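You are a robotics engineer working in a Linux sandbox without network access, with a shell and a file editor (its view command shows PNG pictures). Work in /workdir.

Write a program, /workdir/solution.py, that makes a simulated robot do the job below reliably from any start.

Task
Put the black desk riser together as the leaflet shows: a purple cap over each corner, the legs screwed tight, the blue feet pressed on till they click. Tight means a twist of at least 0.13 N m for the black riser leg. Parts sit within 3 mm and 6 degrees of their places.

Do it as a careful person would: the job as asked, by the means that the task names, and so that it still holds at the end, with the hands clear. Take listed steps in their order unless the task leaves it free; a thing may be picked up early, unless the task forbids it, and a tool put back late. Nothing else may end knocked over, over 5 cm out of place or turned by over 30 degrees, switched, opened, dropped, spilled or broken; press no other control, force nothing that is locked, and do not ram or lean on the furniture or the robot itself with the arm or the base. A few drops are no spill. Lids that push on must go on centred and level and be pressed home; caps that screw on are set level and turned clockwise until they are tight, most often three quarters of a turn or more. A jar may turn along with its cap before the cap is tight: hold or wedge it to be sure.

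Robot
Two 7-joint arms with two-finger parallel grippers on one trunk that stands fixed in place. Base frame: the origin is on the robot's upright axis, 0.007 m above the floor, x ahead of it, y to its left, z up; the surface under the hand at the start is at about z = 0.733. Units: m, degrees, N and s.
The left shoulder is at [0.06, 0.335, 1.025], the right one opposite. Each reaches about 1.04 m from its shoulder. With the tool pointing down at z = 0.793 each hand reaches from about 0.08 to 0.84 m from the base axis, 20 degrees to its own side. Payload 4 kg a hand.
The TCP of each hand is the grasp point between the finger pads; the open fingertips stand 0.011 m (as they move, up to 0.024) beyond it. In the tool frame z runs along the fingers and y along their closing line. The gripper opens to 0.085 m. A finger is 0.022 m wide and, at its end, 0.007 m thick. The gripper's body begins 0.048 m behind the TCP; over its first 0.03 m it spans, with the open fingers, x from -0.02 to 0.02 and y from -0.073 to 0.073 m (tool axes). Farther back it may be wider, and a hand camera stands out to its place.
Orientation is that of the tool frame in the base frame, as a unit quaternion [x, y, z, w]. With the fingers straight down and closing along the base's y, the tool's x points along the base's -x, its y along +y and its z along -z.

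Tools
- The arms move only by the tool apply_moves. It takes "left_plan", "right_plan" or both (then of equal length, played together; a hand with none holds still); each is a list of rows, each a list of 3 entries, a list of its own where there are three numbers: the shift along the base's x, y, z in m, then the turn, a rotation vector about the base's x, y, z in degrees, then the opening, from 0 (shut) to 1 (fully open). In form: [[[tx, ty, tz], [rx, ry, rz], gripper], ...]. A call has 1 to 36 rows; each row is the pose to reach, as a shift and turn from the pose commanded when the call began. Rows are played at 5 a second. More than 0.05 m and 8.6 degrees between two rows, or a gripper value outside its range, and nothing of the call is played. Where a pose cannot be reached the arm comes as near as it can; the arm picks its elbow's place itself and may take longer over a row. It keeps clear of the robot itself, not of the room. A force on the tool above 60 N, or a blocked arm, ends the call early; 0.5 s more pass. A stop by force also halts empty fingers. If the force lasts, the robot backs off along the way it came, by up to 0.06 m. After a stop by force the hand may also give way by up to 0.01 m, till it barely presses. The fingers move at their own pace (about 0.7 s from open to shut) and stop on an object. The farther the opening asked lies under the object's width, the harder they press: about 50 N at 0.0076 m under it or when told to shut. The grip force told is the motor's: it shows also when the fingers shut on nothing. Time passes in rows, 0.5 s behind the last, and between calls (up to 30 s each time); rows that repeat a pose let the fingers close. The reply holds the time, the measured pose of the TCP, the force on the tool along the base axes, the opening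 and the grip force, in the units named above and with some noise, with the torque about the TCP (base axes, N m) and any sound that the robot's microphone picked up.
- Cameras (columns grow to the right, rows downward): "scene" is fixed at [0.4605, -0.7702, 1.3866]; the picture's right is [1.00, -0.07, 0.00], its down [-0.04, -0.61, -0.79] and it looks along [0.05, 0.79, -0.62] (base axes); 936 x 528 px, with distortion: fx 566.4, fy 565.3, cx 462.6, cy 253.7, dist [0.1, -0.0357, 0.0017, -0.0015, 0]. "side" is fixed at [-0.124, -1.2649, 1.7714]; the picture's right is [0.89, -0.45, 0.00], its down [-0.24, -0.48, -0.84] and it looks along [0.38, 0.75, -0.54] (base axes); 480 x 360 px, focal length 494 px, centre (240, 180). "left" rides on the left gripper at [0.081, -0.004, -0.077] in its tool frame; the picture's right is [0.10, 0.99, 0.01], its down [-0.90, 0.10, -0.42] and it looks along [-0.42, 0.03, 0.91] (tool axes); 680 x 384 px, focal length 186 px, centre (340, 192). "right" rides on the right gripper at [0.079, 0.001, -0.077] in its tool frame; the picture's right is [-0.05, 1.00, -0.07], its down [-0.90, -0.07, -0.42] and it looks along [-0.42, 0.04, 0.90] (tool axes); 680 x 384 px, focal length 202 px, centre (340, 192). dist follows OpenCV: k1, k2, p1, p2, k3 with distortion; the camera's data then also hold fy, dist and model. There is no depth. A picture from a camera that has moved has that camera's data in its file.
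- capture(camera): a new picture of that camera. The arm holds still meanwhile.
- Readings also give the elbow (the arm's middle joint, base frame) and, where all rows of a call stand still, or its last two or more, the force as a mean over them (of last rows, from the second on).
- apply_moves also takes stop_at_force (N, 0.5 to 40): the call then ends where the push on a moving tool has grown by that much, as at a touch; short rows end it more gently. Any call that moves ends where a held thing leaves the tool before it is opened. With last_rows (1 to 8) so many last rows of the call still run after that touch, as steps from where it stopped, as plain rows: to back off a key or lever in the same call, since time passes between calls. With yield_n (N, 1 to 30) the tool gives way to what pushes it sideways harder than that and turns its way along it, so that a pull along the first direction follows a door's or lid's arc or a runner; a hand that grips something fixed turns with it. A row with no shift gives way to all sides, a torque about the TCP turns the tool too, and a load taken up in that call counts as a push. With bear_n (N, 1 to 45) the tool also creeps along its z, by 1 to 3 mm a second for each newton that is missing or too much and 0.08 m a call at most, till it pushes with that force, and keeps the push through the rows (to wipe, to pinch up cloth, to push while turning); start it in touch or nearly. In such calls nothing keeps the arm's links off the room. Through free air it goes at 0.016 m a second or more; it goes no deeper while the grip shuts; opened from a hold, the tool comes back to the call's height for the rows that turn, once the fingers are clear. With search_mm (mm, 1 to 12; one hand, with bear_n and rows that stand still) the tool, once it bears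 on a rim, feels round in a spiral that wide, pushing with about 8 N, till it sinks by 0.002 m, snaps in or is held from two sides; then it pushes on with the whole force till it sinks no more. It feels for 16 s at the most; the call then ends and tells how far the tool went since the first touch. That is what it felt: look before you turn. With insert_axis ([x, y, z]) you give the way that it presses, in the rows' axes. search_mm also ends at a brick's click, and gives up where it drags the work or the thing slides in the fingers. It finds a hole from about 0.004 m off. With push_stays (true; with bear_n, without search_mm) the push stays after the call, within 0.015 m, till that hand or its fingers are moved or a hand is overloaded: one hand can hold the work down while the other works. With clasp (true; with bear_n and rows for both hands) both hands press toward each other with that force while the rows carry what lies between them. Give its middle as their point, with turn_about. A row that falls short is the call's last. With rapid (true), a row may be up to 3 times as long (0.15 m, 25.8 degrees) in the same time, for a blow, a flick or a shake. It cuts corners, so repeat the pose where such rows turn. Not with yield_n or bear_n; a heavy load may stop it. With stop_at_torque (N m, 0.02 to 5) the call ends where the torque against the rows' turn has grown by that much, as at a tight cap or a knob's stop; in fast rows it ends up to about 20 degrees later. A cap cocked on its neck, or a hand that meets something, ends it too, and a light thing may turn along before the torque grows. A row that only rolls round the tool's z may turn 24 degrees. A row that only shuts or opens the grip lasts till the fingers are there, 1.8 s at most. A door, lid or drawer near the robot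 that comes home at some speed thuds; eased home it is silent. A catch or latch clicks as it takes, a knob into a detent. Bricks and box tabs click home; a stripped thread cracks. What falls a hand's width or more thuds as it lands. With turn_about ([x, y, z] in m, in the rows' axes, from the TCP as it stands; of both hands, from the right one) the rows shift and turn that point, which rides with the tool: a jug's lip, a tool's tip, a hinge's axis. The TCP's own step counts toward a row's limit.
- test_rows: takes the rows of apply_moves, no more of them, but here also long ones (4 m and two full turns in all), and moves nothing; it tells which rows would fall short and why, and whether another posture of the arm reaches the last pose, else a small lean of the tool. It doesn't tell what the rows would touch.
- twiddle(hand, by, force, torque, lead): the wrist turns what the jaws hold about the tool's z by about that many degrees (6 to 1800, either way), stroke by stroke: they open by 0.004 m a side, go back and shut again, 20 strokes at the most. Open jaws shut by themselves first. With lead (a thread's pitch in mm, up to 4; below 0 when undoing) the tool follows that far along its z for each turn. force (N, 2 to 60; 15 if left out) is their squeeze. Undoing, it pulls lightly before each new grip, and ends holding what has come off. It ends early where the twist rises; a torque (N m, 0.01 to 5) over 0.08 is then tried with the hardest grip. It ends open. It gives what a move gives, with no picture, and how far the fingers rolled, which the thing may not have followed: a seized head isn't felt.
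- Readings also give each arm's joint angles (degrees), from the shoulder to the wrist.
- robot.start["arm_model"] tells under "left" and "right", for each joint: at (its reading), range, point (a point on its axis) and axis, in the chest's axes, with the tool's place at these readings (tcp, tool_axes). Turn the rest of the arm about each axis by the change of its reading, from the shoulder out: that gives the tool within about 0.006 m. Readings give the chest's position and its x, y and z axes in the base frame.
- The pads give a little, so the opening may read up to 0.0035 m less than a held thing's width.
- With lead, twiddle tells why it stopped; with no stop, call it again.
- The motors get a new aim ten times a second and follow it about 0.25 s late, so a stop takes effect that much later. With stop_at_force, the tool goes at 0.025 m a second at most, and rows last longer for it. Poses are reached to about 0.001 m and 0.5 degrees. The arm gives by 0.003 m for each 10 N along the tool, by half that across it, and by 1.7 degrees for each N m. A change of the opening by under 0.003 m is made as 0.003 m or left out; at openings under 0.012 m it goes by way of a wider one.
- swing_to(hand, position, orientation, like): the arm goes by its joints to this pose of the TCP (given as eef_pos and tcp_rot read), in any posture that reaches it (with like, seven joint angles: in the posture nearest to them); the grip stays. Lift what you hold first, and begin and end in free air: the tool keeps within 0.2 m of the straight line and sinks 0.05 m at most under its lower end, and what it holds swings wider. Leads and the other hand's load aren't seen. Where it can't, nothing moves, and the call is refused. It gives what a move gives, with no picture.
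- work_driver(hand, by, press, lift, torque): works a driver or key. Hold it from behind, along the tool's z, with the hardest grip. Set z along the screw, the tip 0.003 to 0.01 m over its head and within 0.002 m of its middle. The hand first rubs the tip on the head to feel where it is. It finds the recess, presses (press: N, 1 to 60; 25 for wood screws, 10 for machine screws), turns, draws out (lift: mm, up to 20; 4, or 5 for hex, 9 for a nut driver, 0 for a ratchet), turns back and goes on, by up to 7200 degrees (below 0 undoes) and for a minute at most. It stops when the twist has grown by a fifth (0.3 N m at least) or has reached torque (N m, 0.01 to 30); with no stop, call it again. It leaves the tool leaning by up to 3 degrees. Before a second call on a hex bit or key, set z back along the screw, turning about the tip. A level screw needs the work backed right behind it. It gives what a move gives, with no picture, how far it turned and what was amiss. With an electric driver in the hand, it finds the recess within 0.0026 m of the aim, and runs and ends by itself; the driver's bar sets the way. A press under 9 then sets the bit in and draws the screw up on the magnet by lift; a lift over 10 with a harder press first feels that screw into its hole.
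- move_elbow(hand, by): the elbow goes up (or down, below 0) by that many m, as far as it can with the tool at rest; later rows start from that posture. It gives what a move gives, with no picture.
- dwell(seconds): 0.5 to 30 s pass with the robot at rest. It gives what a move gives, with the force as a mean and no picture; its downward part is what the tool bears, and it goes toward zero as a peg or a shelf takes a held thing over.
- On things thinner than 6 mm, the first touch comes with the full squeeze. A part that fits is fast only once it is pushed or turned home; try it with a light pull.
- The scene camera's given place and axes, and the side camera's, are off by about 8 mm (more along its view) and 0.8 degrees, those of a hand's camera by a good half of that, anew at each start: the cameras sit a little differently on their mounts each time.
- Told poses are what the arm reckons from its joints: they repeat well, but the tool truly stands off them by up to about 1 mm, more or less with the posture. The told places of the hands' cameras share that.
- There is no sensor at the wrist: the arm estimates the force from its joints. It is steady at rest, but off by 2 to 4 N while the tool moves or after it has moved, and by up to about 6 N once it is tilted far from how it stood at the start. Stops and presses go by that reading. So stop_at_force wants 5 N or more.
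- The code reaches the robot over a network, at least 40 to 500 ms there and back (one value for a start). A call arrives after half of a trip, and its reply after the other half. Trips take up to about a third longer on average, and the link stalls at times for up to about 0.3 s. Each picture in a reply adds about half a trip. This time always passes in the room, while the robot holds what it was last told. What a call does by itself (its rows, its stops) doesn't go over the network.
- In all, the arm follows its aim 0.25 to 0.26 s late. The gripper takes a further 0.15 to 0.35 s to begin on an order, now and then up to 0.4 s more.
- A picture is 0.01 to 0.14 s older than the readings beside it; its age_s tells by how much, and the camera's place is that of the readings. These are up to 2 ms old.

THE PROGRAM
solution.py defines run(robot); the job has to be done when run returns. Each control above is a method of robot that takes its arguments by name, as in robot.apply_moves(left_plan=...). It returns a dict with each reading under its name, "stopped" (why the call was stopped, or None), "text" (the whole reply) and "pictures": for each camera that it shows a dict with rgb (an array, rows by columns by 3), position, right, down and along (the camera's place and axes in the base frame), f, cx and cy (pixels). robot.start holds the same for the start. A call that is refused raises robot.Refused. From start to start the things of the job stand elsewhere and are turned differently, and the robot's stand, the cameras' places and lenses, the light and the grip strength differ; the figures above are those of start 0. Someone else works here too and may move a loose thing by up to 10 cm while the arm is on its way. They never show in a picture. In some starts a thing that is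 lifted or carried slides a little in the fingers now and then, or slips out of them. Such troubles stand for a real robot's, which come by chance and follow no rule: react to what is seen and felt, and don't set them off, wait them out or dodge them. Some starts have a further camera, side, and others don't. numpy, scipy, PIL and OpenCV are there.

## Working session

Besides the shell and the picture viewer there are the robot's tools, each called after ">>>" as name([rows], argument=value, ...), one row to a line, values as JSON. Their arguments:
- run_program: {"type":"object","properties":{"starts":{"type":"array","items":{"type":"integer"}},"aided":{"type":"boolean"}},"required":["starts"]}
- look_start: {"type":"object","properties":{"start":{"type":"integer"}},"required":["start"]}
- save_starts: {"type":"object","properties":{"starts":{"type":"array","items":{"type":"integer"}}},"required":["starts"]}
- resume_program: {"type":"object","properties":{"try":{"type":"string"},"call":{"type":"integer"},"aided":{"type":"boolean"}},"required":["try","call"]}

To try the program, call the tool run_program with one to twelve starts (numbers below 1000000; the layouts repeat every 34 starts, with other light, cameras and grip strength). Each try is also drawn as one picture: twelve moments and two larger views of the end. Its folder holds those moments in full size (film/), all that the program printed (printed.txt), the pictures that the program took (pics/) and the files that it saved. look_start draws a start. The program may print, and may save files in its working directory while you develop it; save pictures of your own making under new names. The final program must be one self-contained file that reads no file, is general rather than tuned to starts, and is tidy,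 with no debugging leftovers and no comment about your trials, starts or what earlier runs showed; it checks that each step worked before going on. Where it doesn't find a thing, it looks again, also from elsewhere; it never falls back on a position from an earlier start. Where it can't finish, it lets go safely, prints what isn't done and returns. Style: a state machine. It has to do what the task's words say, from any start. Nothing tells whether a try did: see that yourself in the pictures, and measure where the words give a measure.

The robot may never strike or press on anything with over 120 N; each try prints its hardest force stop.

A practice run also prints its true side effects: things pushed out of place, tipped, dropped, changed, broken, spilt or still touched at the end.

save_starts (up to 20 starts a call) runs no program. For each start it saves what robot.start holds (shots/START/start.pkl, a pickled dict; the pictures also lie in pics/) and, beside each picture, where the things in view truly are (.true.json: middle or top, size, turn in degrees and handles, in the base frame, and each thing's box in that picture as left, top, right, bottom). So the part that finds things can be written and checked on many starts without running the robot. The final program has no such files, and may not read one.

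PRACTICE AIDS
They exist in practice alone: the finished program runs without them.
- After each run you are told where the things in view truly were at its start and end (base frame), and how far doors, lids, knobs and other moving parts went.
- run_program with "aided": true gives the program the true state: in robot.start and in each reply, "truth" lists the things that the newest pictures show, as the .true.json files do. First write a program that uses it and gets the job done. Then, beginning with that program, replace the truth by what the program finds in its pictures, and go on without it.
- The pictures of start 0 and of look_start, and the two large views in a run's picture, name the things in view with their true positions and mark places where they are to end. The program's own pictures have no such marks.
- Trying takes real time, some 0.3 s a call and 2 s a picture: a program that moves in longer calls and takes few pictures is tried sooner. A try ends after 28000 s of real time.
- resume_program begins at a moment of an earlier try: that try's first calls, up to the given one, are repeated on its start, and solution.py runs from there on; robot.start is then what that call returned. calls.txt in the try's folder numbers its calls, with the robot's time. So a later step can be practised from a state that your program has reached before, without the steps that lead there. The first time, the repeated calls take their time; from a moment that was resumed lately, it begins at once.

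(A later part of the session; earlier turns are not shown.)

```bash
cd /workdir; wc -l src/*.py dev/*; cat src/a_geometry.py src/b_shapes.py src/c_vision.py
```

```text
   93 src/a_geometry.py
   59 src/b_shapes.py
  264 src/c_vision.py
  164 src/d_arm.py
  224 src/e_world.py
  213 src/f_planner.py
  466 src/g_job.py
   58 dev/base.py
    4 dev/build.sh
    7 dev/calib12.pkl
   11 dev/cam.py
   10 dev/extra.py
   75 dev/fit0.py
   75 dev/hooks.py
   27 dev/hooks_survey.py
   56 dev/lib.py
    3 dev/show.sh
   10 dev/truth.py
 1819 total
"""Builds the desk riser upside down: four corner caps, then four legs, then four feet.

The hand cameras find everything by fitting the parts' outlines to their pictures. A planner
chooses the hand and the grasp, and a state machine (class Job) takes each part from where it
lies to its corner and checks every step by sight, touch or sound.
Units are metres, degrees and newtons; a pose is a 4 x 4 matrix in the base frame.
"""
import itertools
import re
from dataclasses import dataclass, field
from functools import cached_property

import cv2
import numpy as np
from scipy.spatial.transform import Rotation

# ------------------------------------------------------------------------------------ geometry

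MM = 0.001
UP = np.array([0.0, 0.0, 1.0])
inv = np.linalg.inv
norm = np.linalg.norm


def pose(place=(0, 0, 0), turn=(0, 0, 0)):
    """The pose at a place, turned by a rotation vector or a rotation matrix."""
    result = np.eye(4)
    result[:3, 3] = place
    if np.ndim(turn) == 1:
        turn = Rotation.from_rotvec(turn, degrees=True).as_matrix()
    result[:3, :3] = turn
    return result


def spin(angle):
    return pose(turn=(0, 0, angle))


def rise(height):
    return pose((0, 0, height))


def carry(frame, points):
    """Points given in a frame (or in each of a stack of frames), in the parent's axes."""
    return points @ np.swapaxes(frame[..., :3, :3], -1, -2) + frame[..., None, :3, 3]


def turn_between(first, second):
    """The rotation vector, in the parent's axes, that leads from one pose to another."""
    return Rotation.from_matrix(second[:3, :3] @ first[:3, :3].T).as_rotvec(degrees=True)


def swing_between(first, second):
    """The shortest rotation vector that leads from one direction to another."""
    axis = np.cross(first, second)
    return unit(axis) * np.degrees(np.arctan2(norm(axis), np.dot(first, second)))


def unit(vector):
    return vector / (norm(vector, axis=-1, keepdims=True) + 1e-12)


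def wrap(angle):
    return (angle + 180) % 360 - 180


def heading(vector):
    return np.degrees(np.arctan2(vector[..., 1], vector[..., 0]))


def tilt(frame):
    """The angle between a frame's z and its parent's."""
    return np.degrees(np.arccos(np.clip(frame[..., 2, 2], -1, 1)))


def apart(first, second):
    return norm(first[:3, 3] - second[:3, 3])


def circle(radius, count=32):
    angles = np.arange(count) * 2 * np.pi / count
    return radius * np.c_[np.cos(angles), np.sin(angles)]


def rectangle(x0, x1, y0, y1):
    return np.array([[x0, y0], [x1, y0], [x1, y1], [x0, y1]], float)


def prism(outline, *levels):
    """The corners of a convex solid: a flat outline repeated at some heights."""
    return np.vstack([np.c_[outline, np.full(len(outline), z)] for z in levels])


# -------------------------------------------------------------------------------------- shapes
# A shape is a list of layers, each a list of convex solids of one colour; later layers hide
# earlier ones. The kit is drawn here in mm at its nominal size; its true scale is measured.

CAP, LEG, FOOT = "cap", "leg", "foot"
TABLE_GUESS = 0.733
TOP_HALF = (150.0, 100.0)
TOP_THICKNESS = 12.0
STUDS = [(122.4, 72.3), (-122.4, 72.3), (-122.4, -72.3), (122.4, -72.3)]
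STUD_HEIGHT = 11.2
PLATE, SKIRT, COLLAR = 3.0, 11.0, 17.0
LEG_LENGTH, FERRULE, FOOT_HEIGHT, FOOT_SOLE = 115.0, 11.0, 24.0, 4.6
RADIUS = {CAP: 13.7, LEG: 9.4, FOOT: 12.6}
HEIGHT = {CAP: COLLAR, LEG: LEG_LENGTH, FOOT: FOOT_HEIGHT}
SEAT = {CAP: 0.0, LEG: PLATE, FOOT: PLATE + LEG_LENGTH + FOOT_SOLE - FOOT_HEIGHT}

TOP_SHAPE = [
    [prism(rectangle(-1, 1, -1, 1) * TOP_HALF, -TOP_THICKNESS, 0)],
    [prism(rectangle(-35.25, 35.25, -17.7, 17.7), 0.2)],
    [solid + (x, y, 0) for x, y in STUDS
     for solid in (prism(circle(8.1), 0, 0.5), prism(circle(2.3, 12), 0, STUD_HEIGHT))],
]

# Each part's z is its axis and points up once the part is mounted. The leg's shape leaves out
# the bright ferrule at its threaded end.
SHAPES = {
    CAP: [[prism([(31.6, 31.6), (-22, 31.6), (-22, -8), (-8, -22), (31.6, -22)], 0, PLATE),
           prism(rectangle(28.9, 31.6, -22, 31.6), -SKIRT, PLATE),
           prism(rectangle(-22, 31.6, 28.9, 31.6), -SKIRT, PLATE),
           prism(circle(RADIUS[CAP]), PLATE, COLLAR)]],
    LEG: [[prism(circle(RADIUS[LEG]), FERRULE, LEG_LENGTH)]],
    FOOT: [[np.vstack([prism(circle(RADIUS[FOOT]), 0, 22.7), prism(circle(8), FOOT_HEIGHT)])]],
}


def placed(shape, frame):
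    return [[carry(frame, solid) for solid in layer] for layer in shape]


def scaled(shape, factor):
    return [[solid * factor for solid in layer] for layer in shape]


def fingertip(width):
    """How far the fingertips stand beyond the TCP at an opening."""
    return np.sqrt(0.05715 ** 2 - (width / 2 - 0.005) ** 2) - 0.0326


def finger_shape(width):
    """Both fingers with their links, in the tool frame."""
    tip, y = fingertip(width), width / 2
    pad = np.vstack([prism(rectangle(-0.011, 0.011, y, y + 0.0075), tip, tip - 0.038),
                     prism(rectangle(-0.008, 0.008, y, y + 0.016), tip - 0.012, tip - 0.038)])
    link = np.vstack([prism(rectangle(-0.014, 0.014, y, y + 0.022), tip - 0.036),
                      prism(rectangle(-0.02, 0.02, y, y + 0.034), tip - 0.044),
                      prism(rectangle(-0.02, 0.02, 0.005, 0.073), -0.075, -0.085)])
    return [[solid * (1, side, 1) for solid in (pad, link) for side in (1, -1)]]


# -------------------------------------------------------------------------------------- vision

GAMMA = 2.2
EDGE_BIAS = 0.15  # pixels by which a whole outline may look too wide or too narrow
NEAR = 3  # pixels


def camera_pose(picture):
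    axes = np.array([picture["right"], picture["down"], picture["along"]]).T
    return pose(picture["position"], Rotation.from_matrix(axes).as_matrix())


def sample(image, pixels, method=cv2.INTER_LINEAR):
    """The image's values at a two-dimensional array of pixels."""
    pixels = np.clip(pixels, -5000, 5000).astype(np.float32)
    return cv2.remap(image, pixels[..., 0], pixels[..., 1], method,
                     borderMode=cv2.BORDER_REPLICATE)


@dataclass
class Mount:
    """A hand camera's told pose in the tool frame, and its true pose relative to that."""
    told: np.ndarray
    error: np.ndarray = field(default_factory=pose)


class View:
    """One picture from a hand camera."""

    def __init__(self, picture, mount, width):
        self.rgb = np.asarray(picture["rgb"], np.float32)
        self.focal = picture["f"]
        self.centre = np.array([picture["cx"], picture["cy"]]) - 0.5
        self.told = camera_pose(picture)
        self.tool = self.told @ inv(mount.told)
        self.mount = mount
        self.width = width

    @property
    def camera(self):
        return self.told @ self.mount.error

    def project(self, points, camera=None):
        local = carry(inv(self.camera if camera is None else camera), points)
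        return self.centre + self.focal * local[..., :2] / np.maximum(local[..., 2:], 0.005)

    def paint(self, shape, grow=0):
        """The pixels that a shape in the base frame covers."""
        mask = np.zeros(self.rgb.shape[:2], np.uint8)
        for solid in itertools.chain(*shape):
            corners = np.clip(self.project(solid), -3000, 3000)
            cv2.fillConvexPoly(mask, cv2.convexHull(np.int32(corners * 8)), 1, shift=3)
        return cv2.dilate(mask, np.ones((2 * grow + 1,) * 2, np.uint8)) > 0

    @cached_property
    def blind(self):
        """The pixels that tell nothing of the room: the fingers and the picture's rim."""
        mask = self.paint(placed(finger_shape(self.width), self.tool), grow=3)
        mask[:3] = mask[-3:] = mask[:, :3] = mask[:, -3:] = True
        return mask

    def shows(self, pixels, hidden=None):
        hidden = self.blind if hidden is None else hidden
        index = np.clip(np.rint(pixels), 0, np.array(hidden.shape[::-1]) - 1).astype(int)
        return ~hidden[index[..., 1], index[..., 0]]

    @cached_property
    def light(self):
        return (self.rgb / 255) ** GAMMA

    @cached_property
    def brightness(self):
        return np.log(cv2.GaussianBlur(self.rgb.mean(2), (0, 0), 0.7) + 6)

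    @cached_property
    def chroma(self):
        """Log red and log blue over green, with the colour cast taken out."""
        logs = np.log(cv2.GaussianBlur(self.rgb, (0, 0), 0.9) + 6)
        chroma = logs[..., ::2] - logs[..., 1:2]
        return chroma - np.median(chroma[self.brightness >= np.median(self.brightness)], axis=0)

    @cached_property
    def colour(self):
        """For each kind of part, how well each pixel has its colour, from 0 to 1."""
        red, blue = self.chroma[..., 0], self.chroma[..., 1]
        purple = np.clip(0.5 + (red - 0.06 * blue) / 0.08, 0, 1)
        dark = np.float32(np.percentile(self.brightness, 80)) - self.brightness
        return {CAP: purple * np.clip((blue - 0.18) / 0.2, 0, 1),
                LEG: np.clip((dark - 0.45) / 0.4, 0, 1) * np.clip((0.4 - blue) / 0.2, 0, 1),
                FOOT: (1 - purple) * np.clip((blue - 0.25) / 0.2, 0, 1)}

    def outline(self, shape, frame, camera, hidden):
        """Points on the visible outlines of a shape (its own axes) and their pixel normals."""
        solids = [(rank, solid) for rank, layer in enumerate(shape) for solid in layer]
        local = inv(frame) @ camera
        hulls = [Hull(solid, self.project(solid, local)) for _, solid in solids]
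        found = [hull.walk() for hull in hulls]
        owner = np.concatenate([np.full(len(f[0]), i) for i, f in enumerate(found)])
        points, normals = (np.vstack(column) for column in zip(*found))
        pixels = self.project(points, local)
        ranks = np.array([rank for rank, _ in solids])
        keep = self.shows(pixels, hidden)
        for i, hull in enumerate(hulls):
            tested = keep & (owner != i) & (ranks[owner] <= ranks[i])
            keep[tested] = hull.distance(pixels[tested] + 0.7 * normals[tested]) > 0
        return points[keep], normals[keep]

    def edges(self, pixels, normals, reach, kind=None):
        """How far along each normal the edge lies, and how clear it is, from 0 to 1.

        With a kind, a far edge is where that kind's colour ends, and a near one is any sharp
        edge with that colour on its inner side.
        """
        steps = np.arange(-reach - 1, reach + 1.01, 0.5)
        sideways = (normals[:, ::-1] * (1, -1))[:, None]

        def profile(image, inset=0.0):
            lines = pixels[:, None] + (steps[:, None] - inset) * normals[:, None]
            return sum(sample(image, lines + k * sideways, cv2.INTER_CUBIC) for k in (-1, 0, 1)) / 3

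        if kind and reach > NEAR:
            colour = profile(self.colour[kind])
            slope = (colour[:, :-2] - colour[:, 2:]) / 0.25
        else:
            light = profile(self.light)
            level = np.maximum(light.mean((1, 2)), 0.002) ** (1 - 1 / GAMMA)
            slope = norm(light[:, :-2] - light[:, 2:], axis=2) / (0.06 * GAMMA * level[:, None])
            if kind:
                slope *= np.clip(4 * profile(self.colour[kind], 2)[:, 1:-1], 0, 1)
        peak = np.argmax(slope[:, 1:-1] * np.exp(-0.5 * (steps[2:-2] / reach) ** 2), axis=1) + 1
        before, at, after = (slope[np.arange(len(peak)), peak + k] for k in (-1, 0, 1))
        fraction = 0.5 * (before - after) / np.minimum(before - 2 * at + after, -1e-4)
        return steps[peak + 1] + 0.5 * np.clip(fraction, -1, 1), np.clip(at, 0, 1) ** 2


class Hull:
    """The outline of one convex solid in a picture."""

    def __init__(self, solid, pixels):
        order = cv2.convexHull(np.float32(pixels), returnPoints=False).ravel()
        self.corners, self.pixels = solid[order], pixels[order]
        sides = np.roll(self.pixels, -1, 0) - self.pixels
        self.lengths = np.minimum(norm(sides, axis=1), 700) + 1e-9
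        self.normals = unit(sides[:, ::-1] * (1, -1))
        if np.sum((self.pixels - self.pixels.mean(0)) * self.normals) < 0:
            self.normals = -self.normals

    def walk(self):
        ends = np.cumsum(self.lengths)
        stations = np.arange(1.0, ends[-1], max(2.0, ends[-1] / 300))
        side = np.searchsorted(ends, stations)
        left = ((ends[side] - stations) / self.lengths[side])[:, None]
        points = self.corners[side] * left + np.roll(self.corners, -1, 0)[side] * (1 - left)
        return points, self.normals[side]

    def distance(self, pixels):
        """How far some pixels lie outside; negative for those inside."""
        return np.max(pixels @ self.normals.T - np.sum(self.pixels * self.normals, 1), axis=-1)


def adjust(views, shape, model, spread, reaches, kind=None, covers=None):
    """Moves a shape's outlines onto the pictures' edges by robust least squares.

    model(x, view) gives the shape's frame and the camera's pose for the unknowns x, which begin
    at zero and are expected within their spread. covers(view) gives a shape that hides this one.
    Returns x and the share of the visible outline that lies on an edge.
    """
    spread = np.asarray(spread, float)
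    nudges = np.diag(spread)[spread > 0]
    hidden = [view.blind | view.paint(covers(view), 2) if covers else view.blind for view in views]
    free, share = np.zeros(len(nudges)), 0.0
    for reach in reaches:
        x, rows = free @ nudges, []
        for view, mask in zip(views, hidden):
            points, normals = view.outline(shape, *model(x, view), mask)
            if len(points) == 0:
                continue
            pixels, *moved = [view.project(carry(frame, points), camera) for frame, camera in
                              (model(x + 1e-3 * nudge, view) for nudge in [0, *nudges])]
            slopes = [np.sum((other - pixels) * normals, 1) / 1e-3 for other in moved]
            slopes.append(np.full(len(points), 1.0 if kind else EDGE_BIAS))
            rows.append(np.column_stack([*view.edges(pixels, normals, reach, kind), *slopes]))
        if sum(map(len, rows)) < 12:
            return x, 0.0
        rows = np.vstack(rows)
        offsets, clarity, slopes = rows[:, 0], rows[:, 1], rows[:, 2:]
        misses = offsets
        for tolerance in reach * np.array([1, 0.6, 0.4, 0.3, 0.3]):
            weighted = slopes.T * clarity / (1 + (misses / tolerance) ** 2) ** 2
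            step = np.linalg.solve(weighted @ slopes + np.eye(len(free) + 1),
                                   weighted @ offsets - np.r_[free, 0])
            misses = offsets - slopes @ step
        free = free + step[:-1]
        share = np.mean(np.exp(-misses ** 2) * (clarity > 0.05))
    return free @ nudges, share


def nudged(frame, x):
    """A pose shifted by x[:3] and turned about its own origin by x[3:6], in the parent's axes."""
    return pose(frame[:3, 3] + x[:3], pose(turn=x[3:6])[:3, :3] @ frame[:3, :3])


def fit_pose(views, shape, guess, spread, reaches, kind=None, covers=None):
    """The pose near a guess that suits the pictures best, and the share of outline on edges."""
    x, share = adjust(views, shape, lambda x, view: (nudged(guess, x), view.camera),
                      spread, reaches, kind, covers)
    return nudged(guess, x), share


def floor_grid(step, height):
    """A level grid of points over all that the arms can reach."""
    x, y = np.meshgrid(np.arange(0.1, 1.1, step), np.arange(-0.85, 0.85, step), indexing="ij")
    return np.stack([x, y, np.full_like(x, height)], -1)


def spot_top(view):
    """The likeliest pose of the top in one picture: a dark slab with a white label on it."""
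    grid = floor_grid(0.006, TABLE_GUESS + TOP_THICKNESS * MM)
    pixels = view.project(grid)
    seen = np.float32(view.shows(pixels))
    light = sample(view.brightness, pixels)
    x, y = np.meshgrid(*[np.arange(-36, 37) * 6.0] * 2, indexing="ij")

    def mean(image, region):
        kernel = np.float32(region) / region.sum()
        cover = cv2.filter2D(seen, -1, kernel, borderType=cv2.BORDER_CONSTANT)
        total = cv2.filter2D(image * seen, -1, kernel, borderType=cv2.BORDER_CONSTANT)
        return np.where(cover > 0.5, total / np.maximum(cover, 0.5), np.nan)

    options = []
    for angle in range(-180, 0, 6):
        cos, sin = np.cos(np.radians(angle)), np.sin(np.radians(angle))
        along, across = np.abs(x * cos + y * sin), np.abs(y * cos - x * sin)
        out = np.maximum(along - TOP_HALF[0], across - TOP_HALF[1])
        slab = (out < -12) & ((along > 48) | (across > 30))
        dark = mean(light, slab)
        rough = np.sqrt(np.abs(mean(light ** 2, slab) - dark ** 2))
        label = mean(light, (along < 30) & (across < 15)) - dark
        around = mean(light, (out > 12) & (out < 30)) - dark
        score = np.nan_to_num(np.minimum(label, around) + 0.3 * (label + around) - rough, nan=-9)
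        options.append((score.max(), pose(grid.reshape(-1, 3)[score.argmax()], (0, 0, angle))))
    return max(options, key=lambda option: option[0])[1]


def fit_top(views, guess, size, reaches):
    """Fits the top's pose, the kit's size (m per nominal mm) and the cameras' mounts together.

    Returns the pose, the size, each mount with its error and the share of outline on edges.
    """
    mounts = list({id(view.mount): view.mount for view in views}.values())

    def error(x, mount):
        first = 7 + 6 * [other is mount for other in mounts].index(True)
        return mount.error @ pose(x[first:first + 3], x[first + 3:first + 6])

    def model(x, view):
        stretch = np.diag([size * (1 + x[6])] * 3 + [1])
        return nudged(guess, x) @ stretch, view.told @ error(x, view.mount)

    spread = [0.02, 0.02, 0.005, 0, 0, 5, 0.05] + ([0.002] * 3 + [0.2] * 3) * len(mounts)
    x, share = adjust(views, TOP_SHAPE, model, spread, reaches)
    return nudged(guess, x), size * (1 + x[6]), [(m, error(x, m)) for m in mounts], share
```

```bash
cd /workdir; cat src/d_arm.py src/e_world.py
```

```text
# ---------------------------------------------------------------------------------------- arms

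UPPER_ARM, FOREARM, HAND_LENGTH = 0.4207, 0.3144, 0.3095
FULL_OPENING = 0.085
FLIP = pose(turn=(180, 0, 0))


class Trouble(Exception):
    """A step did not go as planned."""


def tool_pose(place, yaw=0.0, lean=0.0):
    """The tool pointing down with its camera toward yaw; with lean, the fingers point there too."""
    return pose(place, (0, 0, yaw)) @ pose(turn=(0, -lean, 0)) @ FLIP


def steps_between(start, goal, step):
    """Evenly spaced poses on the straight way to a goal, each within one row of the last."""
    change = np.r_[goal[:3, 3] - start[:3, 3], turn_between(start, goal)]
    count = min(30, int(max(norm(change[:3]) / step, norm(change[3:]) / 8)) + 1)
    return [nudged(start, change * (index + 1) / count) for index in range(count)]


class Arm:
    """One arm with its gripper and camera."""

    def __init__(self, robot, name):
        start = robot.start
        self.robot, self.name, self.reply = robot, name, start
        self.shoulder = (np.array(start["chest position"])
                         + np.array(start["arm_model"][name]["point"][1]) @ start["chest axes"])
        self.side = np.sign(self.shoulder[1])
        self.home = tool_pose((0.27, 0.35 * self.side, 1.1))
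        self.aim = self.pose
        self.opening = FULL_OPENING
        self.clicked = False
        self.mount = Mount(inv(self.pose) @ camera_pose(start["pictures"][name]))

    def read(self, what):
        return np.array(self.reply[f"{self.name}_{what}"])

    @property
    def pose(self):
        return pose(self.read("eef_pos"), Rotation.from_quat(self.read("tcp_rot")).as_matrix())

    def look(self):
        picture = self.robot.capture(camera=self.name)["pictures"][self.name]
        return View(picture, self.mount, self.read("width"))

    def to_wrist(self, tool):
        return tool[..., :3, 3] - HAND_LENGTH * tool[..., :3, 2] - self.shoulder

    def posture(self, tool):
        """With the elbow up: the shoulder-to-wrist span and the wrist's three joint angles."""
        reach, ahead = self.to_wrist(tool), tool[..., :3, 2]
        span = norm(reach, axis=-1)
        length = np.clip(span, 0.15, UPPER_ARM + FOREARM - 0.002)[..., None]
        hinge = unit(np.cross(UP, reach))
        along = (FOREARM ** 2 - UPPER_ARM ** 2 + length ** 2) / (2 * length)
        forearm = unit(along * unit(reach)
                       - np.sqrt(FOREARM ** 2 - along ** 2) * np.cross(unit(reach), hinge))
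        bend_axis = unit(np.cross(forearm, ahead))

        def angle(first, second, axis):
            return np.degrees(np.arctan2(np.sum(np.cross(first, second) * axis, -1),
                                         np.sum(first * second, -1)))

        return (span, angle(hinge, bend_axis, forearm), angle(forearm, ahead, bend_axis),
                angle(-tool[..., :3, 1], bend_axis, ahead))

    def strain(self, tool):
        """A cost that grows toward the arm's limits and is infinite beyond them."""
        span, swivel, bend, roll = self.posture(tool)
        load = np.stack([(span - 0.685) / 0.037, (0.31 - span) / 0.04, (np.abs(swivel) - 60) / 45,
                         (30 - bend) / 16, (bend - 100) / 13, (np.abs(roll) - 80) / 85])
        return np.where(load.max(0) > 1, np.inf, np.sum(np.maximum(load, 0) ** 2, 0))

    def within_reach(self, tool):
        """The pose itself, or the same with the wrist leaning in or out as far as it must."""
        if np.isfinite(self.strain(tool)):
            return tool
        leans = np.arange(-60, 61, 1.5)
        turns = np.outer(leans, unit(np.cross(UP, tool[:3, 3] - self.shoulder)))
        tools = np.tile(tool, (len(leans), 1, 1))
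        tools[:, :3, :3] = Rotation.from_rotvec(turns, degrees=True).as_matrix() @ tool[:3, :3]
        return tools[np.argmin(np.abs(leans) + 100 * np.isinf(self.strain(tools)))]

    def winding(self, tool):
        """A pose as place, swing from straight down and yaw, wound as the wrist joint allows."""
        swing = swing_between(-UP, tool[:3, 2])
        yaw = heading((pose(turn=-swing) @ tool)[:3, 0])
        wound = heading(self.to_wrist(tool)) + self.posture(tool)[3]
        return np.r_[tool[:3, 3], swing, wound + wrap(yaw - wound)]

    def route(self, start, goal):
        """Closely spaced poses from one pose to another."""
        first, last = self.winding(start), self.winding(goal)
        count = int(max(norm((last - first)[:3]) / 0.008, norm((last - first)[3:]) / 2)) + 1
        return [self.within_reach(pose(state[:3], state[3:6]) @ tool_pose((0, 0, 0), state[6]))
                for state in np.linspace(first, last, count + 1)]

    def play(self, path, **options):
        """Plays poses as the rows of one call. Returns whether something stopped it."""
        rows = [[(tool[:3, 3] - self.aim[:3, 3]).tolist(), turn_between(self.aim, tool).tolist(),
                 float(np.clip(self.opening / FULL_OPENING, 0, 1))] for tool in path]
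        self.reply = self.robot.apply_moves(**{self.name + "_plan": rows}, **options)
        stopped = bool(self.reply["stopped"])
        self.aim = self.pose if stopped or "out of reach" in self.reply["text"] else path[-1]
        self.clicked |= bool(re.search("heard:.*(snap|click)", self.reply["text"]))
        return stopped

    def right_elbow(self):
        """Raises the elbow if it has swung to the side, as it does when the hand turns."""
        across = self.side * unit(np.cross(UP, self.to_wrist(self.pose)))
        if not -0.13 < (self.read("elbow") - self.shoulder) @ across < 0.07:
            self.reply = self.robot.move_elbow(hand=self.name, by=0.3)
            self.aim = self.pose

    def follow(self, *routes):
        """Goes along some routes through free air, pausing at the end of each."""
        rows = [self.aim]
        for route in routes:
            for tool, after in itertools.pairwise(route):
                if apart(rows[-1], after) > 0.04 or norm(turn_between(rows[-1], after)) > 8:
                    rows += steps_between(rows[-1], tool, 0.04)
            rows += steps_between(rows[-1], route[-1], 0.04) + route[-1:] * (len(route) > 2)
        batch = []
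        for left, tool in zip(range(len(rows) - 2, -1, -1), rows[1:]):
            batch.append(tool)
            if left == 0 or len(batch) == 20 or norm(turn_between(self.aim, tool)) > 55:
                if self.play(batch):
                    raise Trouble(f"the {self.name} arm was {self.reply['stopped']}")
                self.right_elbow()
                batch = []
        if apart(self.pose, rows[-1]) > 0.015:
            raise Trouble(f"the {self.name} arm did not get where it should")

    def slide(self, goal, step=0.02, rest=0, **options):
        """Goes straight to a pose nearby. Returns whether something stopped it."""
        return self.play(steps_between(self.aim, goal, step) + [goal] * rest, **options)

    def shift(self, way, **options):
        return self.slide(pose(way) @ self.aim, **options)

    def settle(self, goal):
        """Brings the measured pose, not just the commanded one, to a goal in free air."""
        for _ in range(3):
            if apart(self.pose, goal) < 0.0003 and norm(turn_between(self.pose, goal)) < 0.25:
                break
            self.slide(goal @ inv(self.pose) @ self.aim, step=0.01, rest=1)

    def grip(self, opening):
        self.opening = opening
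        self.play([self.aim])

    def swing_home(self):
        """Goes home by the joints, which also unwinds the wrist and rights the elbow."""
        self.reply = self.robot.swing_to(
            hand=self.name, position=self.home[:3, 3].tolist(),
            orientation=Rotation.from_matrix(self.home[:3, :3]).as_quat().tolist(),
            like=[0, -15, 0, 105, 0, 90, 0])
        self.aim = self.home


# --------------------------------------------------------------------------------- the workplace

LEAFLET_WIDTH, LEAFLET_HEIGHT, LEAFLET_LEAN = 0.42, 0.305, 30


@dataclass(eq=False)
class Part:
    """A loose part."""
    kind: str
    pose: np.ndarray
    quality: float = 1.0
    failures: int = 0
    blocked: list = field(default_factory=list)


def lies(frame):
    return 45 < tilt(frame) < 135


def peaks(score, grid, least, spacing, count):
    """The places in a grid where a score is highest, some way apart."""
    score, found = score.copy(), []
    while len(found) < count and score.max() > least:
        found.append(grid[np.unravel_index(score.argmax(), score.shape)])
        score[norm(grid - found[-1], axis=-1) < spacing] = 0
    return found


class World:
    """What is known of the top, the parts and the leaflet."""

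    def __init__(self, top, size):
        self.top, self.size = top, size
        self.table = top[2, 3] - TOP_THICKNESS * size
        self.shapes = {kind: scaled(shape, size) for kind, shape in SHAPES.items()}
        self.mounted = [[] for _ in STUDS]
        self.loose = []
        self.leaflet = None

    def seat(self, corner, kind, top=None):
        """The pose of a part that is mounted at a corner."""
        place = np.r_[STUDS[corner], SEAT[kind]] * self.size
        return (self.top if top is None else top) @ pose(place, (0, 0, 90 * corner))

    def riser_shape(self):
        """The top with all that is mounted on it, in its own axes."""
        shape = scaled(TOP_SHAPE, self.size)
        for kind in (CAP, LEG, FOOT):
            for corner, kinds in enumerate(self.mounted):
                if kind in kinds:
                    shape += placed(self.shapes[kind], self.seat(corner, kind, pose()))
        return shape

    def middle(self, kind, frame):
        """The middle of a part's bulk."""
        inside = (4.8, 4.8, 0) if kind == CAP else (0, 0, HEIGHT[kind] / 2)
        return (frame @ pose(np.array(inside) * self.size))[:3, 3]

    def find_leaflet(self, views):
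        """Finds the leaning sheet behind the top as the plane on which the pictures agree."""
        step = 0.006
        x, z = np.meshgrid(np.arange(-0.4, 0.4, step), np.arange(0.03, 0.25, step))
        sheet, options = np.stack([x, 0 * x, z], -1), []
        foot_of_top = self.top @ rise(-TOP_THICKNESS * self.size)
        soft = [cv2.GaussianBlur(view.brightness, (0, 0), 1.5) for view in views]
        for angle, gap in itertools.product(range(-36, 37, 3), np.arange(0.11, 0.31, 0.007)):
            frame = foot_of_top @ spin(angle) @ pose((0, gap, 0), (-LEAFLET_LEAN, 0, 0))
            prints = []
            for view, image in zip(views, soft):
                pixels = view.project(sheet, inv(frame) @ view.camera)
                patch = sample(image, pixels)
                detail = np.clip(patch - cv2.blur(patch, (7, 7)), -0.15, 0.15)
                prints.append(detail * view.shows(pixels))
            accord = (np.sum(prints, 0) ** 2 - np.sum(np.square(prints), 0)).sum(0)
            total = np.convolve(accord, np.hanning(LEAFLET_WIDTH // step) ** 0.2, "same")
            options.append((total.max(), frame @ pose((x[0, total.argmax()], 0, 0))))
        self.leaflet = max(options, key=lambda option: option[0])[1]

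    def leaflet_points(self, step):
        x, z = np.meshgrid(np.linspace(-0.52, 0.52, int(LEAFLET_WIDTH / step) + 2) * LEAFLET_WIDTH,
                           np.linspace(0, LEAFLET_HEIGHT, int(LEAFLET_HEIGHT / step) + 2))
        return carry(self.leaflet, np.c_[x.ravel(), 0 * x.ravel(), z.ravel()])

    def votes(self, views, kind, grid, heights):
        """How well the pictures agree that a kind's colour fills the space over each place."""
        total = count = 0
        for view in views:
            hidden = view.blind
            if kind == LEG:
                hidden = hidden | view.paint(placed(self.riser_shape(), self.top), 1)
            for height in heights:
                pixels = view.project(grid + height * UP)
                seen = view.shows(pixels, hidden)
                total, count = total + sample(view.colour[kind], pixels) * seen, count + seen
        return np.float32(total / np.maximum(count, 2 * len(heights)))

    def find_parts(self, views, kind):
        """All loose parts of a kind that the pictures show, the clearest first."""
        grid = floor_grid(0.004, self.table)
        heights = {CAP: [0.018], FOOT: [0.018], LEG: [0.025, 0.05, 0.075, 0.1]}[kind]
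        score = self.votes(views, kind, grid, heights)
        score = (cv2.GaussianBlur(score, (0, 0), 3 if kind == CAP else 1.5)
                 - cv2.GaussianBlur(score, (0, 0), 15 if kind == CAP else 7))
        for corner, kinds in enumerate(self.mounted):
            if kind in kinds:
                offset = grid - self.middle(kind, self.seat(corner, kind))
                score[norm(offset[..., :2], axis=-1) < (0.04 if kind == CAP else 0.02)] = 0
        places = peaks(score, grid, 0.2, 0.045 if kind == CAP else 0.022, 12)
        found = [self.recognise(views, kind, place + np.mean(heights) * UP) for place in places]
        parts = []
        for part in sorted(found, key=lambda part: -part.quality):
            middle = self.middle(kind, part.pose)
            if all(norm((middle - self.middle(kind, other.pose))[:2]) > 0.016 for other in parts):
                parts.append(part)
        return parts

    def postures(self, kind, middle):
        """The ways in which a part may rest with its middle at a place."""
        turns = [pose()]
        if kind == CAP:
            turns = [spin(yaw) for yaw in range(0, 360, 30)]
        if kind == FOOT:
            turns += [spin(yaw) @ pose(turn=(0, -90, 0)) for yaw in range(0, 180, 30)]
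        return [pose(middle - self.middle(kind, turn)) @ turn for turn in turns]

    def standing_legs(self):
        legs = [part.pose for part in self.loose if part.kind == LEG and not lies(part.pose)]
        return legs + [self.seat(c, LEG) for c, kinds in enumerate(self.mounted) if LEG in kinds]

    def refine(self, views, kind, guess, rough=True):
        """The resting part whose pose near a guess suits the pictures best."""
        shape = self.shapes[kind]
        turn = [8, 8, 8] if kind == CAP else [1, 1, 8] if lies(guess) else [0, 0, 0]

        def covers(view):
            camera = view.camera
            return [layer for leg in self.standing_legs() for layer in placed(self.shapes[LEG], leg)
                    if apart(leg, guess) > 0.018 and apart(leg, camera) < apart(guess, camera)]

        if rough:
            spread = [0.01, 0.01, 0.003, 0, 0, turn[2]]
            guess, _ = fit_pose(views, shape, guess, spread, [10, 8, 5], kind, covers)
            guess, _ = fit_pose(views, shape, guess, [0.004] * 3 + turn, [5, 4, 3], kind, covers)
        found, share = fit_pose(views, shape, guess, [0.003] * 3 + turn, [3, 2, 1.5, 1.5],
                                covers=covers)
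        inside = np.concatenate([
            view.colour[kind][view.paint(placed(shape, found)) & ~view.blind
                              & ~view.paint(covers(view))] for view in views])
        return Part(kind, found, share * min(1, inside.sum() / (0.5 * len(inside) + 1)))

    def recognise(self, views, kind, middle):
        """The part that suits the pictures best among all that may rest at a place."""
        views = [view for view in views if view.shows(view.project(middle[None]))[0]]
        views = sorted(views, key=lambda view: norm((view.camera[:3, 3] - middle) * (2, 2, 1)))[:4]
        if len(views) < 2:
            return Part(kind, pose(middle), 0)
        return max((self.refine(views, kind, guess) for guess in self.postures(kind, middle)),
                   key=lambda part: part.quality)

    def fit_held(self, view, kind, expected):
        """A gripped part's pose in the tool frame, and the share of its outline on edges."""
        shape, pinch = self.shapes[kind], rise(0.015)

        def fit(guess, slide, swivel, reaches, colour=None):
            def moved(x):
                return pinch @ pose(x[:3], x[3:]) @ inv(pinch) @ guess

            spread = [slide, 0.0007, slide, 0.7, swivel, swivel if kind == CAP else 0.5]
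            x, share = adjust([view], shape, lambda x, _: (view.tool @ moved(x), view.camera),
                              spread, reaches, colour)
            return moved(x), share

        steady = fit(expected, 0.0005, 0.7, [3, 2, 1.5, 1.5])
        rough, _ = fit(expected, 0.004, 4, [16, 12, 8, 5, 3], kind)
        slipped = fit(rough, 0.002, 3, [2, 2, 1.5, 1.5])
        return slipped if slipped[1] > steady[1] + 0.08 else steady

    def reversed(self, kind, frame):
        """The pose of a leg or foot that has the same outline with its ends exchanged."""
        length = HEIGHT[kind] + (FERRULE if kind == LEG else -1)
        return frame @ pose((0, 0, length * self.size), (180, 0, 0))

    def hollowness(self, views, frame):
        """How much darker a foot's supposed mouth looks than the foot, or None if it is unseen."""
        mouth = [[carry(frame, prism(circle(9), 0) * self.size)]]
        depths = []
        for view in views:
            disc = view.paint(mouth) & ~view.blind
            if unit(frame[:3, 3] - view.camera[:3, 3]) @ frame[:3, 2] > 0.3 and disc.sum() > 20:
                whole = view.paint(placed(self.shapes[FOOT], frame)) & (view.colour[FOOT] > 0.5)
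                depths.append(np.percentile(view.brightness[whole | disc], 80)
                              - np.percentile(view.brightness[disc], 25))
        return np.mean(depths) if depths else None

    def right_way_round(self, views, part):
        """A foot's pose with its mouth where the pictures show it."""
        if part.kind != FOOT:
            return part.pose
        options = [part.pose, self.reversed(part.kind, part.pose)]
        doubt = 0.8 if lies(part.pose) else 0.3
        evidence = [self.hollowness(views, option) for option in options]
        return options[np.argmax([doubt if e is None else e for e in evidence])]

    def part_points(self, kind):
        """Points all over a part, in its own axes."""
        radius, height = RADIUS[kind], HEIGHT[kind]
        points = prism(circle(radius, 10), *np.linspace(0, height, int(height / 9) + 2))
        if kind == CAP:
            side = np.linspace(-22, 31.6, 7)
            points = np.vstack([points, prism(list(itertools.product(side, side)), PLATE, -SKIRT)])
        return points * self.size

    def obstacles(self, ignored=None):
        """Points on all that the hand must keep off, but for the part at an ignored pose."""
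        face = list(itertools.product(np.linspace(-1, 1, 25), np.linspace(-1, 1, 17)))
        top = np.vstack([prism(np.array(face) * TOP_HALF, 0), prism(STUDS, STUD_HEIGHT)])
        things = [(part.kind, part.pose) for part in self.loose]
        things += [(kind, self.seat(c, kind)) for c, kinds in enumerate(self.mounted)
                   for kind in kinds]
        return np.vstack([carry(self.top, top * self.size), self.leaflet_points(0.02)]
                         + [carry(frame, self.part_points(kind)) for kind, frame in things
                            if ignored is None or apart(frame, ignored) > MM])
```

```bash
cd /workdir; cat src/f_planner.py
```

```text
# ------------------------------------------------------------------------------------- planning

YAWS = np.arange(0, 360, 15)
PITCHES = np.arange(-130, 131, 10)
JAW_PLAY = 0.014
HOVER = {CAP: 0.035, LEG: 0.055, FOOT: 0.035}
MOST_ROLL = 0.27  # the sine of the closing line's greatest slope round a lying part
RELAY_COST = 4.0


def hand_boxes(opening, closed):
    """Boxes (least and greatest corner, tool frame) round the hand as it shuts from an opening."""
    tip, inner, outer = fingertip(closed), closed / 2, opening / 2
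    fingers = np.array([[(-0.011, inner, tip - 0.012), (0.011, outer + 0.0075, tip)],
                        [(-0.011, inner, tip - 0.04), (0.011, outer + 0.016, tip - 0.012)]])
    body = [[(-0.02, -outer - 0.032, -0.05), (0.02, outer + 0.032, tip - 0.04)],
            [(-0.02, -0.07, -0.085), (0.02, 0.07, -0.048)],
            [(-0.055, -0.04, -0.125), (0.09, 0.04, -0.074)],
            [(0.04, -0.03, -0.125), (0.102, 0.03, -0.082)],
            [(-0.047, -0.047, -0.17), (0.075, 0.047, -0.125)],
            [(-0.048, -0.055, -0.36), (0.048, 0.055, -0.17)]]
    return np.vstack([fingers, np.sort(fingers * (1, -1, 1), axis=1), body])


def box_corners(boxes):
    return np.array([corner for box in boxes for corner in itertools.product(*box.T)])


def clearance(frames, boxes, points):
    """For each of a stack of frames, the least distance between its boxes and some points."""
    reach = norm(box_corners(boxes), axis=1).max() + 0.03
    low, high = frames[:, :3, 3].min(0) - reach, frames[:, :3, 3].max(0) + reach
    low[2] = carry(frames, box_corners(boxes))[..., 2].min() - 0.03
    local = np.float32(carry(inv(frames), points[np.all((points > low) & (points < high), 1)]))
    gaps = [norm(local - np.clip(local, *box), axis=2).min(1, initial=0.03)
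            for box in np.float32(boxes)]
    return np.min(gaps, axis=0)


@dataclass
class Plan:
    """How one arm takes a part to a corner, or to a resting place on the top."""
    cost: float
    arm: Arm
    pick: np.ndarray  # the tool's pose in the part's axes
    place: np.ndarray  # the part's pose at the end, in the top's axes
    corner: int | None


class Planner:
    """Chooses hands, grasps and paths."""

    def __init__(self, world, arms):
        self.world, self.arms = world, arms
        places = np.vstack([world.obstacles()] + [arm.shoulder for arm in arms])
        self.known_area = Hull(places, places[:, :2])

    def width(self, kind):
        return 2 * RADIUS[kind] * self.world.size

    def grasp(self, kind, pitch, yaw, standing=True):
        """The tool's pose in a part's axes, pitched about the closing line.

        The fingers go as deep as the part's plate, or the ground that it lies on, lets them.
        """
        size = self.world.size
        cos, sin = np.abs([np.cos(np.radians(pitch)), np.sin(np.radians(pitch))])
        if standing:
            depth = 0.014 if kind == LEG else 0.006
            lowest = {CAP: PLATE + 2, LEG: LEG_LENGTH - 31, FOOT: 12}[kind] * size
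            height = lowest + depth * cos + 0.011 * sin
        else:
            dip = min(abs(np.sin(np.radians(yaw))), MOST_ROLL) * (RADIUS[kind] * size + JAW_PLAY)
            depth = min(0.008, (RADIUS[kind] * size - 0.002 - 0.011 * cos - dip) / max(sin, 0.6))
            height = {LEG: 90, FOOT: 15}[kind] * size
            height = height if abs(pitch) <= 90 else HEIGHT[kind] * size - height
        return tool_pose((0, 0, height), yaw, pitch) @ rise(depth - fingertip(self.width(kind)))

    def obstacles(self, arm, ignored=None):
        other = self.arms[self.arms[0] is arm]
        parked = prism(rectangle(-0.06, 0.11, -0.075, 0.075), *np.arange(-0.36, 0.03, 0.03))
        return np.vstack([self.world.obstacles(ignored), carry(other.home, parked)])

    def costs(self, arm, kind, tools, usable=True, ignored=None):
        """The cost of having the hand round a part at each of an array of tool poses."""
        lean = 180 - tilt(tools)
        cost = (lean / 35) ** 2 + (arm.strain(tools) + arm.strain(rise(HOVER[kind]) @ tools)) / 2
        usable = usable & np.isfinite(cost) & (lean < 62)
        if usable.any():
            boxes = hand_boxes(self.width(kind) + JAW_PLAY, self.width(kind))
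            body = carry(tools[usable], box_corners(boxes[5:]))
            gap = clearance(tools[usable], boxes, self.obstacles(arm, ignored))
            gap = np.minimum(gap, body[..., 2].min(1) - self.world.table - 0.018)
            beyond = self.known_area.distance(body[..., :2]).max(1)
            cost[usable] += (np.where(gap < 0.0015, np.inf, np.maximum(2.5 - gap / 0.005, 0) ** 2)
                             + np.maximum((beyond - 0.07) / 0.025, 0) ** 2)
        return np.where(usable, cost, np.inf)

    def plan(self, part, corners, active):
        """The best next move for a part that is to end at one of some corners, or None."""
        kind, world = part.kind, self.world
        standing = kind == CAP or tilt(part.pose) < 45
        grasps = np.array([[self.grasp(kind, pitch, yaw, standing) for yaw in YAWS]
                           for pitch in PITCHES])

        def options(frame):
            """Costs by arm, pitch and yaw of holding the part at a pose."""
            tools, usable, extra = frame @ grasps, True, 0
            if kind == CAP:
                usable, extra = np.abs(PITCHES)[:, None] <= 30, (PITCHES[:, None] / 30) ** 2
            elif lies(frame):
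                roll = np.abs(tools[..., 2, 1])
                usable, extra = roll < (MOST_ROLL if frame is part.pose else 0.1), 8 * roll
            return np.array([self.costs(arm, kind, tools, usable, part.pose) + extra
                             for arm in self.arms])

        def link(start, end, any_spin):
            """The least cost from one pose to another, with its arm, pitch, yaw and end yaw."""
            total = start[..., :, None] + end[..., None, :]
            if not any_spin:
                total = total + np.where(np.eye(len(YAWS)), 0, np.inf)
            return total.min(), np.unravel_index(total.argmin(), total.shape)

        def plan_for(cost, choice, frame, corner):
            arm, pitch, yaw, end_yaw = choice
            place = inv(world.top) @ frame @ spin(YAWS[end_yaw] - YAWS[yaw])
            return Plan(cost, self.arms[arm], grasps[pitch, yaw], place, corner)

        source = options(part.pose)
        source[int(self.arms[0] is active)] += 0.3
        for closing_line in part.blocked:
            source += 10 * ((part.pose @ grasps)[..., :3, 1] @ closing_line) ** 8
        seats = {corner: options(world.seat(corner, kind)) for corner in corners}
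        for seat in seats.values():  # the awkward corners are served while there is a choice
            seat -= 1.2 * min(seat.min(), 5)
        plans = [plan_for(*link(source, seat, kind != CAP), world.seat(corner, kind), corner)
                 for corner, seat in seats.items()]
        if min(plan.cost for plan in plans) > source.min() + RELAY_COST - 1:
            for frame in self.resting_places(part):
                rest = options(frame)
                for turn in range(0, len(YAWS), 2) if kind == CAP else [0]:
                    turned = np.roll(rest, -turn, axis=2)
                    onward = min(link(turned, seat, kind != CAP)[0] for seat in seats.values())
                    cost, choice = link(source, turned, kind != CAP)
                    risk = RELAY_COST * (2 if kind == LEG or lies(frame) else 1)
                    plans.append(plan_for(cost + onward + risk, choice,
                                          frame @ spin(YAWS[turn]), None))
        best = min(plans, key=lambda plan: plan.cost)
        return best if np.isfinite(best.cost) else None

    def resting_places(self, part):
        """Free poses on the top where a part can be put down to be gripped anew."""
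        world, kind = self.world, part.kind
        others = [other.pose for other in world.loose if other is not part]
        spots = [world.top @ pose(np.array([x, y, 0]) * world.size)
                 for x, y in [(0, -50), (-45, -45), (45, -45), (0, 10)]]
        spots = [spot for spot in spots if all(apart(spot, other) > 0.08 for other in others)]
        places = [spot @ rise(SKIRT * world.size * (kind == CAP)) for spot in spots]
        if kind != CAP and tilt(part.pose) > 45:
            on_side = (pose((0, 0, RADIUS[kind] * world.size), (0, -90, 0))
                       @ rise(-HEIGHT[kind] / 2 * world.size))
            places += [spot @ spin(yaw) @ on_side for spot in spots[-1:] for yaw in YAWS[::2]]
        return places

    def rest(self, part, arm, held):
        """The plan that stands a part which is already in the hand on the top."""
        frames = np.array([frame @ spin(yaw) for frame in self.resting_places(part)
                           for yaw in YAWS if tilt(frame) < 45])
        costs = self.costs(arm, part.kind, frames @ inv(held))
        if np.isinf(costs.min(initial=np.inf)):
            return Plan(0, arm, inv(held), inv(self.world.top) @ part.pose, None)
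        return Plan(0, arm, inv(held), inv(self.world.top) @ frames[costs.argmin()], None)

    def stroke(self, corner):
        """The plan for turning a corner's leg fastest, and the tool's poses clockwise round it."""
        leg, options = self.world.seat(corner, LEG), []
        for arm, pitch in itertools.product(self.arms, range(0, 60, 10)):
            outward = heading(leg[:3, 3] - arm.shoulder) - heading(leg[:3, 0])
            grasps = np.array([rise(0.004) @ self.grasp(LEG, pitch, outward + yaw)
                               for yaw in range(112, -113, -8)])
            good = ((self.costs(arm, LEG, leg @ grasps, ignored=leg) < 8)
                    & (arm.posture(leg @ grasps)[0] < 0.712))
            for usable, run in itertools.groupby(zip(good, grasps), key=lambda pair: pair[0]):
                run = np.array([grasp for _, grasp in run])
                if usable and len(run) > 3:
                    cost = pitch / 3 + arm.strain(leg @ run[0]) - len(run)
                    plan = Plan(cost, arm, run[len(run) // 2], inv(self.world.top) @ leg, corner)
                    options.append((plan, run if pitch else run[::2]))
        if not options:
            raise Trouble("no hand can turn the leg")
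        return min(options, key=lambda option: option[0].cost)

    def is_clear(self, arm, tools, load):
        """Whether the hand, with its load (kind, pose in the tool frame), has room to pass."""
        tools, points = np.array(tools), self.obstacles(arm)
        width = float(arm.read("width"))
        bodies = [(tools, hand_boxes(max(width, arm.opening), min(width, 0.04)))]
        if load:
            corners = self.world.part_points(load[0])
            bodies.append((tools @ load[1], np.array([[corners.min(0), corners.max(0)]])))
        return all(clearance(frames, boxes, points).min() > 0.016
                   and carry(frames, box_corners(boxes))[..., 2].min() > self.world.table + 0.045
                   for frames, boxes in bodies)

    def crossing(self, arm, start, goal, load=None):
        """The lowest level route from over one pose to over another that is clear."""
        for height in max(start[2, 3], goal[2, 3]) + np.arange(0, 0.36, 0.02):
            route = arm.route(*(rise(height - end[2, 3]) @ end for end in (start, goal)))
            if self.is_clear(arm, route, load):
                return route
        raise Trouble("there is no clear way for the hand")
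```

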